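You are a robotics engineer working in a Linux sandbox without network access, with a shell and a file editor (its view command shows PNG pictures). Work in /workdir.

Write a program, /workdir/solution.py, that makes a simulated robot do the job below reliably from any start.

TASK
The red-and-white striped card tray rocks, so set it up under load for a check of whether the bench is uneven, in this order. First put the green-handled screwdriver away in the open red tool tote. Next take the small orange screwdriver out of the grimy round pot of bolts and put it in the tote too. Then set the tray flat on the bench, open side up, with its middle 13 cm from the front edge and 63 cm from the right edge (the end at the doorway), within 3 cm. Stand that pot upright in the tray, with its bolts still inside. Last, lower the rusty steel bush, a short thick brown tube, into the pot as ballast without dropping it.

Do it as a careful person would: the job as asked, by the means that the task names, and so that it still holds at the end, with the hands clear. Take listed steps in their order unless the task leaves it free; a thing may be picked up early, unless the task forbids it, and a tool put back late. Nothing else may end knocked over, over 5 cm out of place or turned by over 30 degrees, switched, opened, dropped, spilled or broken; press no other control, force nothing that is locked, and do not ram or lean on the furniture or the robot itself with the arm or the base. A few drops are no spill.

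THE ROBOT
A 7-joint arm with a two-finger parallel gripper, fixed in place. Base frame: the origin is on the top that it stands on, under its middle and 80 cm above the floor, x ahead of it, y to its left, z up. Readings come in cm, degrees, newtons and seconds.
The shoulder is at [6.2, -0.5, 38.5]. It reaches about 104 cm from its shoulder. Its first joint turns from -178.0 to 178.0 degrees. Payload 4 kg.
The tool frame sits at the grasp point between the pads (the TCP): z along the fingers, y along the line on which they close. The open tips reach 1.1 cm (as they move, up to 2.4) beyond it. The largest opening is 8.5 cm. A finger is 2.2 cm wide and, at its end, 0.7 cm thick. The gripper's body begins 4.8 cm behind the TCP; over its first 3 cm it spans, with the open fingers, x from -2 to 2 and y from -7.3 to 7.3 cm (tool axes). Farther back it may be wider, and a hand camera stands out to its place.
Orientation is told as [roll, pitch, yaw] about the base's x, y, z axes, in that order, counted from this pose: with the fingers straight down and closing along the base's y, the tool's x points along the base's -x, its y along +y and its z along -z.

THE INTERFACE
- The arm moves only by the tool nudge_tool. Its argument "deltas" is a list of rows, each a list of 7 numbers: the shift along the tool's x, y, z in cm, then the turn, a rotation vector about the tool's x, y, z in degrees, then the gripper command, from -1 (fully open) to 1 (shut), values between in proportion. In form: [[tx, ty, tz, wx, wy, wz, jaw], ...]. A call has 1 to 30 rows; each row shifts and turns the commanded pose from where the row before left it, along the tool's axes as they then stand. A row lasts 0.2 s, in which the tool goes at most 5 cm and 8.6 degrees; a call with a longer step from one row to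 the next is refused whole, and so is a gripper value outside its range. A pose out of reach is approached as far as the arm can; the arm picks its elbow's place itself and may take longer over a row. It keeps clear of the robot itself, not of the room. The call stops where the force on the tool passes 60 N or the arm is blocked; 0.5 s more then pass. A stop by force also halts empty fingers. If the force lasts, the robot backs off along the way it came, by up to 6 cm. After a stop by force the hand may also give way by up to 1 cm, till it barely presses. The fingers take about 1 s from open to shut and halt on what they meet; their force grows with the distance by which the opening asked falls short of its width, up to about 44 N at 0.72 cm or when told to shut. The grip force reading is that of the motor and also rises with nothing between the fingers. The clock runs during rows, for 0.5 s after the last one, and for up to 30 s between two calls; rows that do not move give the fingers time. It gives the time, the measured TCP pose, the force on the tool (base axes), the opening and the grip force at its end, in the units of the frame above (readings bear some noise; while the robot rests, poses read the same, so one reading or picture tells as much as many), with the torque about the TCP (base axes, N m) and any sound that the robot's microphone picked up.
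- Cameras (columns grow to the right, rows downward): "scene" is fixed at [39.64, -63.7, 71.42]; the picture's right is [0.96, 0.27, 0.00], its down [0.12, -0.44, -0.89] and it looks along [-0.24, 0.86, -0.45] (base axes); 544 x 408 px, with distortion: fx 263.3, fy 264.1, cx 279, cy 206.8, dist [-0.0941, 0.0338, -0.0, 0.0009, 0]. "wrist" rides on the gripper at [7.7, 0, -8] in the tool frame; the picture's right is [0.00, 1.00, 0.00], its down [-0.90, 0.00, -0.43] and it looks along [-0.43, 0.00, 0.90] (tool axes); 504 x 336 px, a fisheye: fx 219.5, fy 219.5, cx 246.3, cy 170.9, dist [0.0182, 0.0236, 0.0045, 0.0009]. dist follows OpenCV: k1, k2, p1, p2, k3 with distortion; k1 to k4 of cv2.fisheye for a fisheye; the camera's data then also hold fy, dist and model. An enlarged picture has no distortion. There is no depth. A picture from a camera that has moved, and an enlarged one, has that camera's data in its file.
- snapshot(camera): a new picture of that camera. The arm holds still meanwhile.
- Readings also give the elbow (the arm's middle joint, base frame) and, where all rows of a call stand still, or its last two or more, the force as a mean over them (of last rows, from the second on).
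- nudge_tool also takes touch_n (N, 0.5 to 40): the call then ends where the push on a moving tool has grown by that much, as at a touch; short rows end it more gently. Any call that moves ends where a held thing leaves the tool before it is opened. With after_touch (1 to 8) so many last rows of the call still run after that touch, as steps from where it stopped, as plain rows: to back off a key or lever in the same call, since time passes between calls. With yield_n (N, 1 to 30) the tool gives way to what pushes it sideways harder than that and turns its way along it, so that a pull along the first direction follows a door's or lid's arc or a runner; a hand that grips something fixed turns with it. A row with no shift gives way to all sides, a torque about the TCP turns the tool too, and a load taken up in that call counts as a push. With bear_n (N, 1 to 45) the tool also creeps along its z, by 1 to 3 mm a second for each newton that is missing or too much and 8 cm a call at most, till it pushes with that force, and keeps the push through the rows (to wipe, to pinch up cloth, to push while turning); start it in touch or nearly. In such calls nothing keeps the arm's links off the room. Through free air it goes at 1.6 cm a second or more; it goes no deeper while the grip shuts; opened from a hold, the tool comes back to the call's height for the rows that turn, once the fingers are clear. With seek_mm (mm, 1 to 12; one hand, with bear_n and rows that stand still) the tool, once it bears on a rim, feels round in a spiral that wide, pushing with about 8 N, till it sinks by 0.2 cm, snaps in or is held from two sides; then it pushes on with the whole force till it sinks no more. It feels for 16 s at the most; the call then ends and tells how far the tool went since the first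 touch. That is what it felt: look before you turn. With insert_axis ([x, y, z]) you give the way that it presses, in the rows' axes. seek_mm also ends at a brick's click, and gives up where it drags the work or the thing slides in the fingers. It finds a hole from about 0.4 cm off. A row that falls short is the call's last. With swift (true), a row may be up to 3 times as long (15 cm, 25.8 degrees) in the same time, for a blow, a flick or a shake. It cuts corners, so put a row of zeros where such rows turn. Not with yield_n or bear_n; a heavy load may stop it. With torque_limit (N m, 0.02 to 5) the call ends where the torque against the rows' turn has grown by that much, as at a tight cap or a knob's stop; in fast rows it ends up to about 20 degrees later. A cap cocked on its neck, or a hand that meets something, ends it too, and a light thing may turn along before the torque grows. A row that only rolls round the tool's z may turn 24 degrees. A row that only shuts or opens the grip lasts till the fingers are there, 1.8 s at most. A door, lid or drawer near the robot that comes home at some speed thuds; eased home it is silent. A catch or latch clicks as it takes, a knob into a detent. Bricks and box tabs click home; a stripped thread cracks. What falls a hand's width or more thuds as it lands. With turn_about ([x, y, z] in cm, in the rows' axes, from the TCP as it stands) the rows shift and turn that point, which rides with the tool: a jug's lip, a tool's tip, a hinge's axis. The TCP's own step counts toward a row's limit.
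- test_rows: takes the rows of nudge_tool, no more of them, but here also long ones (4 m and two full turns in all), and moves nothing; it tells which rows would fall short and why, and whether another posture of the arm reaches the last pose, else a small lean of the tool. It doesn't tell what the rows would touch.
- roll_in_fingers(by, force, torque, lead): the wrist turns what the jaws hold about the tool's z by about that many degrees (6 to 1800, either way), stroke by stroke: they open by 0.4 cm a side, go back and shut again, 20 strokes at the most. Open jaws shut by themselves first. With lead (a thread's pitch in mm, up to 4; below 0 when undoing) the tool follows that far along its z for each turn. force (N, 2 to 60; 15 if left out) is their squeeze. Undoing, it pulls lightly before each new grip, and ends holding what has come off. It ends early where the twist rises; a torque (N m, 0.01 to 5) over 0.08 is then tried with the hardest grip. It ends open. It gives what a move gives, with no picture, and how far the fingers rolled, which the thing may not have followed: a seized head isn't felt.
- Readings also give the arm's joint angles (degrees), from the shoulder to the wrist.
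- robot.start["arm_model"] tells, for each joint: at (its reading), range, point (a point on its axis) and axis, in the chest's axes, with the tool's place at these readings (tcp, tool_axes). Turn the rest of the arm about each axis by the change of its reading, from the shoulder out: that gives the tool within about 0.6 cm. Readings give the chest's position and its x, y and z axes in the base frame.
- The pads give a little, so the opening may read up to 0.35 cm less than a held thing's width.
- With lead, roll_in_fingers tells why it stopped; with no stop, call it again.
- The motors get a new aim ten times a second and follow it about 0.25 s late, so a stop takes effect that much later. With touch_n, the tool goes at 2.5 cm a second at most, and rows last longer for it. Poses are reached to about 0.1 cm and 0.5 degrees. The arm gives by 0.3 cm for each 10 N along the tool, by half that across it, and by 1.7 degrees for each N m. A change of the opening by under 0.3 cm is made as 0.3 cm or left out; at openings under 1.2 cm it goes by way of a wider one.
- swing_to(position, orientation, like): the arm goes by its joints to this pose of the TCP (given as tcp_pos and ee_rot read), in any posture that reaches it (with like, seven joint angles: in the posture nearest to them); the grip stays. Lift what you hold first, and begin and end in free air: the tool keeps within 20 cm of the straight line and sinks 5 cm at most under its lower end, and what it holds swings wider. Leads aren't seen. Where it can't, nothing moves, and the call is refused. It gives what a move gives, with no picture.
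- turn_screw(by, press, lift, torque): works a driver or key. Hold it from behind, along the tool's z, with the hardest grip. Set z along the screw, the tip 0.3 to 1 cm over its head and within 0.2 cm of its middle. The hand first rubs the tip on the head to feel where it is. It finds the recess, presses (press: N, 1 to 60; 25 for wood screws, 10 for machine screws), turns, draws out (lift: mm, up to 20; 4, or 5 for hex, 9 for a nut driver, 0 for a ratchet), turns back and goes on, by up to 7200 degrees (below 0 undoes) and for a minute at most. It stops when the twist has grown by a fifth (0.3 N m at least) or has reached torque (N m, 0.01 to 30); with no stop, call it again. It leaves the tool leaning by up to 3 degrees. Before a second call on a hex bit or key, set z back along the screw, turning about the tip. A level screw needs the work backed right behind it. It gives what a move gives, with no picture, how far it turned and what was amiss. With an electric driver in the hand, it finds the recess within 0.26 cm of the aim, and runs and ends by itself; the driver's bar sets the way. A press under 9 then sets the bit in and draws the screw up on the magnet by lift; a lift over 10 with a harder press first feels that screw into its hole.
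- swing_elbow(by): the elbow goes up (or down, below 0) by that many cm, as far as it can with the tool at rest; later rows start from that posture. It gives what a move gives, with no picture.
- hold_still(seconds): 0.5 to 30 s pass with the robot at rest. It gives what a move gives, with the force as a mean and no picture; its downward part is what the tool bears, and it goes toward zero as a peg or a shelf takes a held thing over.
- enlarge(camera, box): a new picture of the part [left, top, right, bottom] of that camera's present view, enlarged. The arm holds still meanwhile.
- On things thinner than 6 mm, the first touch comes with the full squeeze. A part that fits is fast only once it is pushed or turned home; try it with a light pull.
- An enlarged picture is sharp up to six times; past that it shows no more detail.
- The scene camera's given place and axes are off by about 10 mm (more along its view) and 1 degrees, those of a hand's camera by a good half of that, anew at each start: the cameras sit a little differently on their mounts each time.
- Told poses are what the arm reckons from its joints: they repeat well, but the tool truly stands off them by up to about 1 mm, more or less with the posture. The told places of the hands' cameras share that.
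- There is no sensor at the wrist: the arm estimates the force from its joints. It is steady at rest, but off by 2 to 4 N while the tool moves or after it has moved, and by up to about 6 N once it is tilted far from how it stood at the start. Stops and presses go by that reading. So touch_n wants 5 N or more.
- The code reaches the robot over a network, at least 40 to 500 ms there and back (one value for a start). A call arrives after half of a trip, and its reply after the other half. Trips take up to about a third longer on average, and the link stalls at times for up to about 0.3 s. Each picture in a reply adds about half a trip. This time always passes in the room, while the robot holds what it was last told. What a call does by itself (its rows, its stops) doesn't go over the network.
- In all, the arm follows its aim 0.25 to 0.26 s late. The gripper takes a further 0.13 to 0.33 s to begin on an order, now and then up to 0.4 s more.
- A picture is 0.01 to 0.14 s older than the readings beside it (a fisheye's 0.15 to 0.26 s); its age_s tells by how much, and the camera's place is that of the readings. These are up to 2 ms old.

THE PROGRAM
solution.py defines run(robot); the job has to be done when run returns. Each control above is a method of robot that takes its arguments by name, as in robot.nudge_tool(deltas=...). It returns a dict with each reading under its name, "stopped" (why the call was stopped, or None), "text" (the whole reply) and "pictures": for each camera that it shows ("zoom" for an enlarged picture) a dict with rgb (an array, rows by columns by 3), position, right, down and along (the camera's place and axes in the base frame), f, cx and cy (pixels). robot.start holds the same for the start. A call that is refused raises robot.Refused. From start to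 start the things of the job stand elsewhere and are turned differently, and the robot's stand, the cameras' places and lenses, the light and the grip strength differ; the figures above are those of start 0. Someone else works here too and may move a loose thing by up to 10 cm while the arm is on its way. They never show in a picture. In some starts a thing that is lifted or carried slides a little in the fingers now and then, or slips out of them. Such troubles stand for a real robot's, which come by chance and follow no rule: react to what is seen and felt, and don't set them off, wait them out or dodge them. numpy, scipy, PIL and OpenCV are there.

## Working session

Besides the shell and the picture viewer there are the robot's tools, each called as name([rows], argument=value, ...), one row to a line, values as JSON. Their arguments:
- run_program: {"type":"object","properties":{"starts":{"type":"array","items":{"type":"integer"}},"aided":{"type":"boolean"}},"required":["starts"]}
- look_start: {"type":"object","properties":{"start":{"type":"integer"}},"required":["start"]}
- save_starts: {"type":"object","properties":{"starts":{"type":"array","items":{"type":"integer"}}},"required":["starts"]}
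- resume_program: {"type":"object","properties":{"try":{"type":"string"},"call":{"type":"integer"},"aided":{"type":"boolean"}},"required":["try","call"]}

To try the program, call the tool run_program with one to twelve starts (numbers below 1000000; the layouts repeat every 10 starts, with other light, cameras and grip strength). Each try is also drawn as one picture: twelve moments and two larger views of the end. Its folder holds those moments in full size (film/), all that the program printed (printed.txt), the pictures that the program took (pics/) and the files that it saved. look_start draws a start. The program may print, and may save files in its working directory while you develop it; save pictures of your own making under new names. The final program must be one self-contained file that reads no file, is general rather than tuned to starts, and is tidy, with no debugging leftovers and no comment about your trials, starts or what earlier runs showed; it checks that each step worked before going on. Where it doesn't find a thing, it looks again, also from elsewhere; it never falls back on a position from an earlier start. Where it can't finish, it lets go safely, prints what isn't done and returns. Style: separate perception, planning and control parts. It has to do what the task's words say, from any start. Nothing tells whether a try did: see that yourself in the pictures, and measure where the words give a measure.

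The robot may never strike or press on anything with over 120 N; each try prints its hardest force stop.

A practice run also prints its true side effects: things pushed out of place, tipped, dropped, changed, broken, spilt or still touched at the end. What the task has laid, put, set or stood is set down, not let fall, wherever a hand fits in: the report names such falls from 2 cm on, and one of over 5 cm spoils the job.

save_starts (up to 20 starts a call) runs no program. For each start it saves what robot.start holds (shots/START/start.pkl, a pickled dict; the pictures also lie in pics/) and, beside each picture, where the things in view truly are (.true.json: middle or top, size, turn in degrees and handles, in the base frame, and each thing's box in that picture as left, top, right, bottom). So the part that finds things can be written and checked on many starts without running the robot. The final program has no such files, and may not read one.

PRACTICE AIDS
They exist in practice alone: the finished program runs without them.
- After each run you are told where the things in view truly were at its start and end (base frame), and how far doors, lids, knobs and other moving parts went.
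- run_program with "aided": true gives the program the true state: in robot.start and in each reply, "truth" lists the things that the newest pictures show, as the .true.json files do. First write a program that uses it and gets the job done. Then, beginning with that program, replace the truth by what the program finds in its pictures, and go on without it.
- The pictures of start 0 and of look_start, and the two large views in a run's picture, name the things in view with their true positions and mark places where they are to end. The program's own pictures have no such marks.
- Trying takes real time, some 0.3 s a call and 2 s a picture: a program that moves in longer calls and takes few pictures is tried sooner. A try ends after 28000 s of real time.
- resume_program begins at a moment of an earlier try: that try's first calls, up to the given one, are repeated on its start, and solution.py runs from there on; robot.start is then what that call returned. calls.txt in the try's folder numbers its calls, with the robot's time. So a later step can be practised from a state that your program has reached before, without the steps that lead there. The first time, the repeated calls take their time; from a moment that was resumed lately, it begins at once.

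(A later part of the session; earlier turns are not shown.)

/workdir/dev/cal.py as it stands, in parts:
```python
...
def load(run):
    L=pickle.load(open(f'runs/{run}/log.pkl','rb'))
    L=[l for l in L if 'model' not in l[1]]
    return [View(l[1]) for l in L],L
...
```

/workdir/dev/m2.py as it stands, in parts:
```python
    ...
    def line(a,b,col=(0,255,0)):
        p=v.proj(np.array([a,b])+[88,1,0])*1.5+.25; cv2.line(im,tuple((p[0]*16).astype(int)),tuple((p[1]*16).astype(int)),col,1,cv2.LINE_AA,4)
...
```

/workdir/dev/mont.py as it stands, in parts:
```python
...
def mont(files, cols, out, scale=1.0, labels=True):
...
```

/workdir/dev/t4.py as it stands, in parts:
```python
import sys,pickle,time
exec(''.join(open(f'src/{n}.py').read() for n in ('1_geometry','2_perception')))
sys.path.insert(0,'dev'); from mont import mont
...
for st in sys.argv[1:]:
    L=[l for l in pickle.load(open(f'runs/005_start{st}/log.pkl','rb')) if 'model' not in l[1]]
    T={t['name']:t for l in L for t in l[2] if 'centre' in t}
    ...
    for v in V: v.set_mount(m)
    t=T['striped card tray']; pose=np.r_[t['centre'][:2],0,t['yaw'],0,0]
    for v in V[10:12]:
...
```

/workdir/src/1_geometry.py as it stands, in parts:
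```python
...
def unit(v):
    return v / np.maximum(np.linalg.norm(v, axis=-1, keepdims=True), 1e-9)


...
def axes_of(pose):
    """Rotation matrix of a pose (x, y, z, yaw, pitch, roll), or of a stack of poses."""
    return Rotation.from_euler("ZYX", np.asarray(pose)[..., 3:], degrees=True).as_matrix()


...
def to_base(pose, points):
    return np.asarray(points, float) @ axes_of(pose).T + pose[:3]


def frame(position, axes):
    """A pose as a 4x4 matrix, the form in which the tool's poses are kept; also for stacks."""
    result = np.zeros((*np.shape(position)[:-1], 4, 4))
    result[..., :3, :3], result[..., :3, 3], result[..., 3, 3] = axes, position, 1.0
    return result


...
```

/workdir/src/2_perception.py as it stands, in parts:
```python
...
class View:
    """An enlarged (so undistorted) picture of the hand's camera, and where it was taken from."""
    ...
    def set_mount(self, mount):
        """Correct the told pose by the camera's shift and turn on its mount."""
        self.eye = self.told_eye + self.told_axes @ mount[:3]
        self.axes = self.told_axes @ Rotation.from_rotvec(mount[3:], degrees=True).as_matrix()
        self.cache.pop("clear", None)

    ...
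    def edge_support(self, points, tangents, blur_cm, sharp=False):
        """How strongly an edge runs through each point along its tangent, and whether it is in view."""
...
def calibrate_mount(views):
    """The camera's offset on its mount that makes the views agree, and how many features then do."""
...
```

View /workdir/view/a.png

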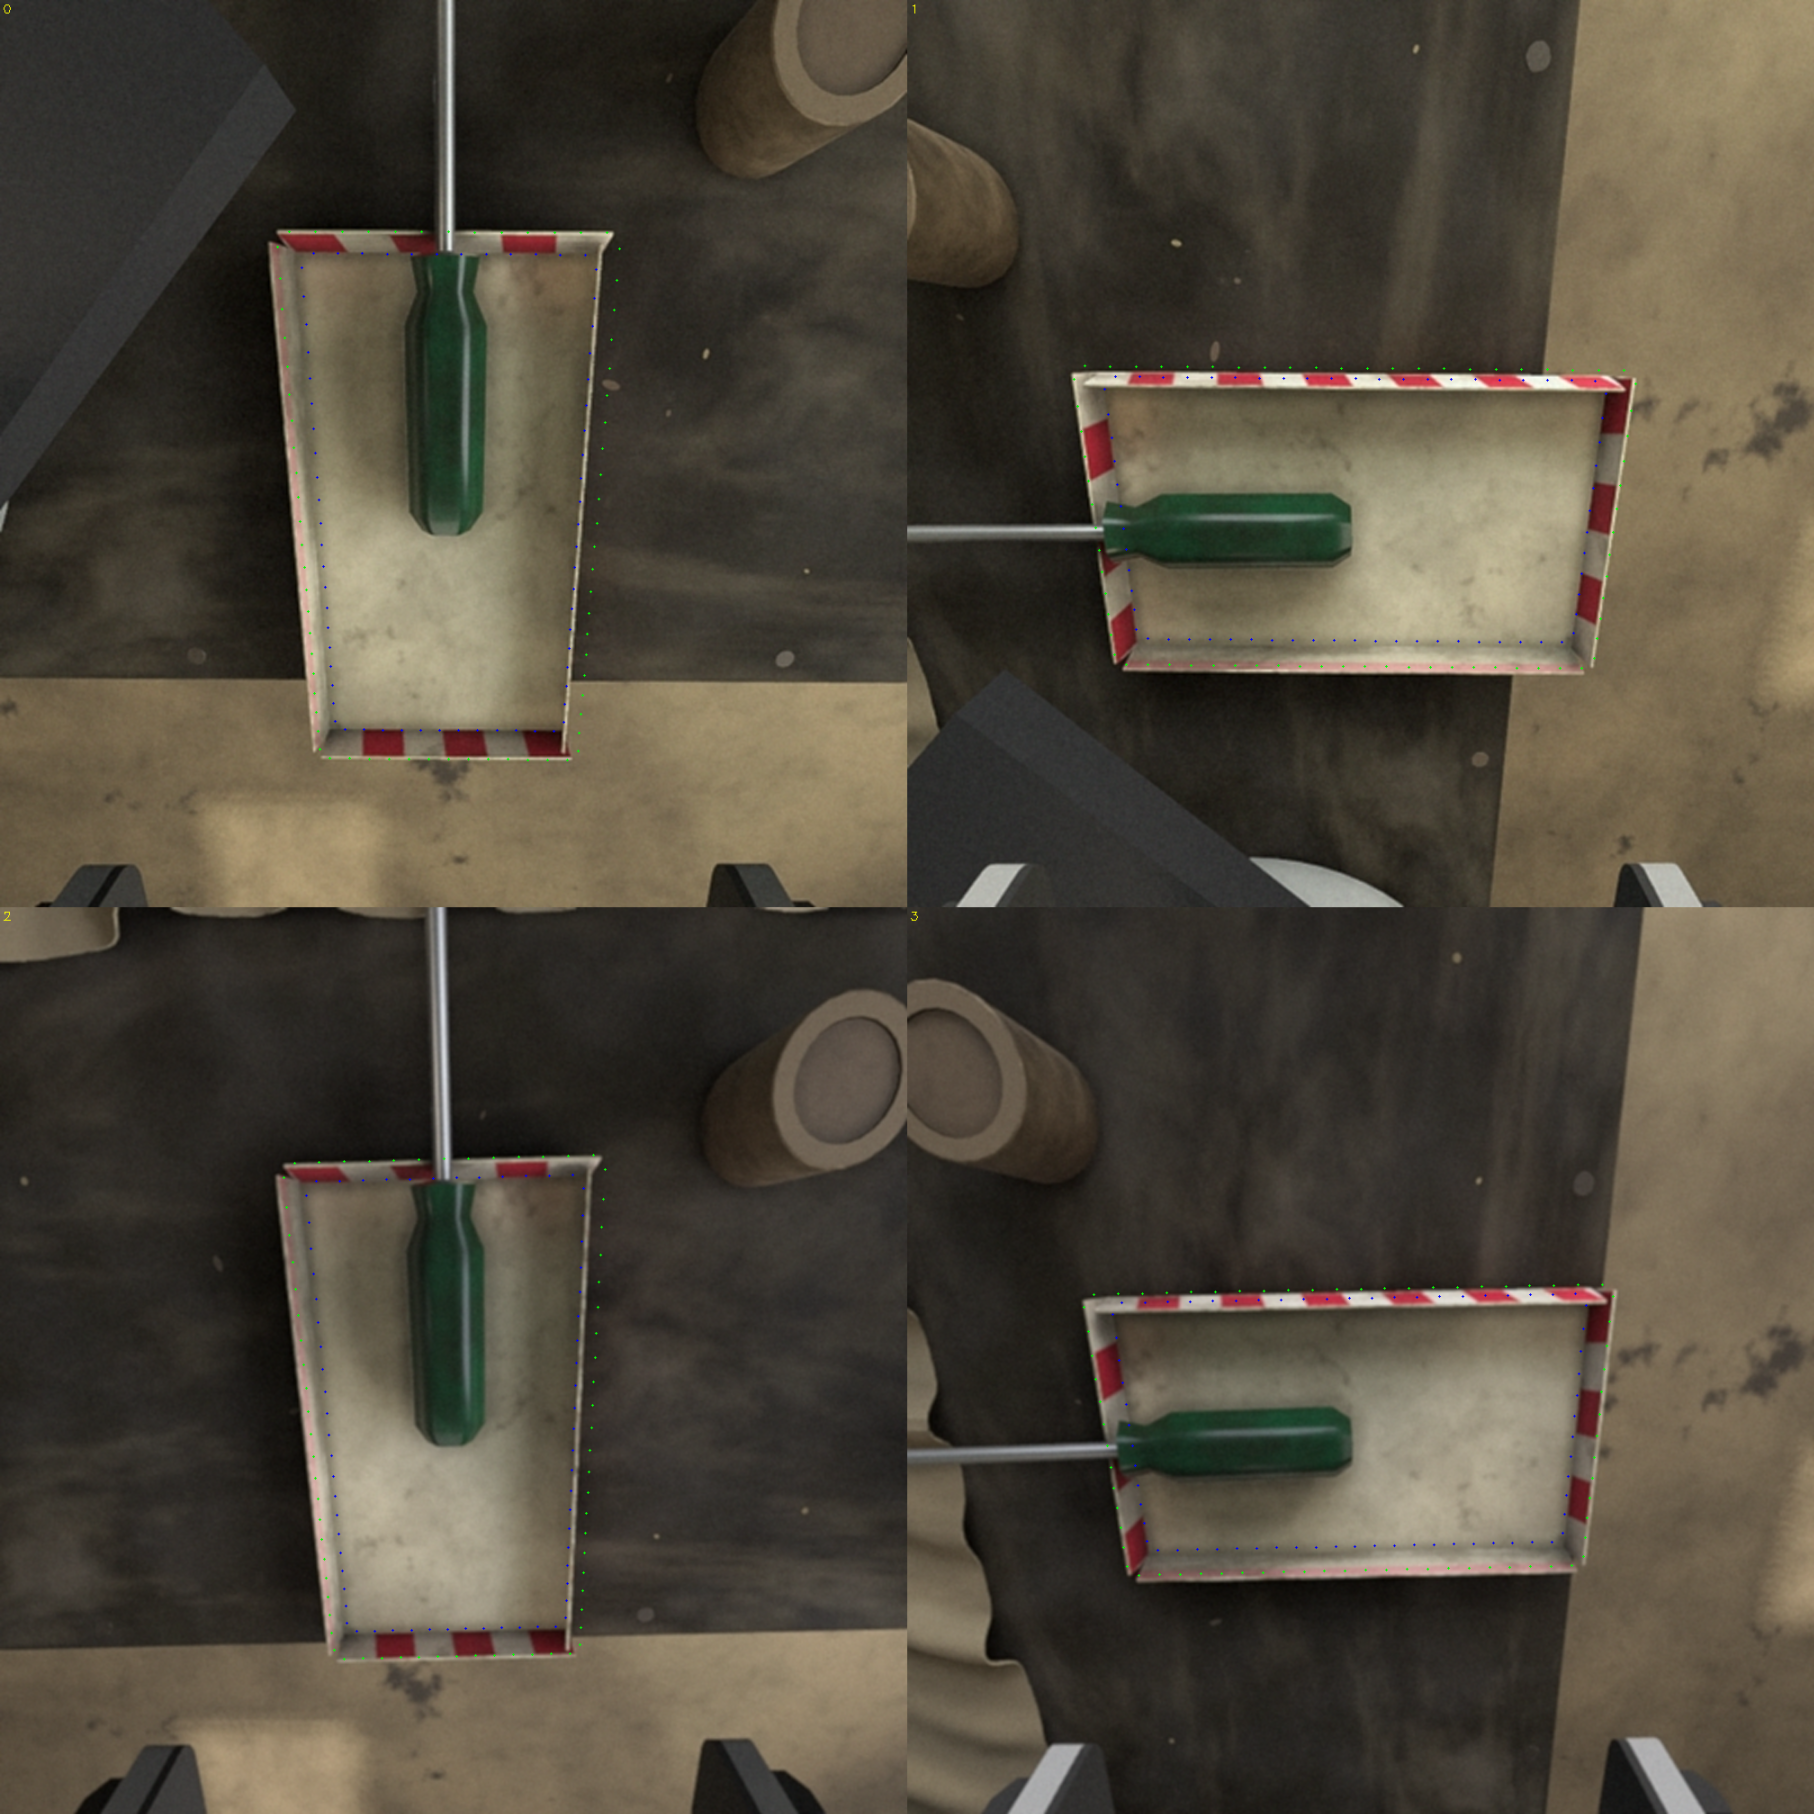

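```bash
cd /workdir; cat > dev/t5.py <<'EOF'
import sys,pickle,time
exec(''.join(open(f'src/{n}.py').read() for n in ('1_geometry','2_perception')))
sys.path.insert(0,'dev'); from mont import mont
np.set_printoptions(suppress=True,precision=2,linewidth=200)
ims=[]
for st in sys.argv[1:]:
    L=[l for l in pickle.load(open(f'runs/005_start{st}/log.pkl','rb')) if 'model' not in l[1]]
    T={t['name']:t for l in L for t in l[2] if 'centre' in t}
    V=[View(l[1],frame(*l[0]),8.5,np.zeros(6)) for l in L]
    m,n=calibrate_mount(V[:6])
    for v in V: v.set_mount(m)
    t=T['striped card tray']; pose=np.r_[t['centre'][:2],0,t['yaw'],0,0]; print(st,t)
    # cross-section support maps
    for name,fn,rng in (('+y',lambda o,z:((-1,o,z),(7,o,z)),(4,7)),('-y',lambda o,z:((-1,-o,z),(7,-o,z)),(4,7)),('+x',lambda o,z:((o,2,z),(o,4.5,z)),(8,11)),('-x',lambda o,z:((-o,-4,z),(-o,4,z)),(8,11))):
        O=np.arange(*rng,0.02); Zs=np.arange(2.9,-0.5,-0.02)
        S=0
        for v in [V[i] for i in (1,2,3,10,11)]:
            P=np.array([[np.linspace(*fn(o,z),12) for o in O] for z in Zs]).reshape(-1,12,3)
            way=unit(P[0,1]-P[0,0])@axes_of(pose).T
            s,c=v.edge_support(to_base(pose,P),np.broadcast_to(way,P.shape),0.03,True)
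            s=np.maximum((s*c).mean(1),0).reshape(len(Zs),len(O)); S=S+s/ (s.max()+.3)
        im=cv2.applyColorMap(np.clip(S*70,0,255).astype(np.uint8),cv2.COLORMAP_JET); im=cv2.resize(im,None,fx=3,fy=3)
        for o in np.arange(*rng,0.5): cv2.putText(im,str(o),(int((o-rng[0])*150),505),0,.4,(255,255,255)); cv2.line(im,(int((o-rng[0])*150),0),(int((o-rng[0])*150),510),(200,200,200))
        for z in (0,1,2): cv2.line(im,(0,int((2.9-z)*150)),(450,int((2.9-z)*150)),(200,200,200))
        cv2.putText(im,name,(200,20),0,.7,(255,255,255))
        ims.append(im)
mont(ims,4,'view/a.png',0.9)
EOF
python3 dev/t5.py 0 5
```

```text
0 {'name': 'striped card tray', 'centre': [23.0, 15.9, 1.1], 'size': [18.8, 10.8, 2.1], 'yaw': 135.0, 'tilt': 0, 'foot_top_z': [0.0, 2.1]}
5 {'name': 'striped card tray', 'centre': [33.2, -2.1, 1.1], 'size': [18.8, 10.8, 2.1], 'yaw': 90.0, 'tilt': 0, 'foot_top_z': [0.0, 2.1]}
```

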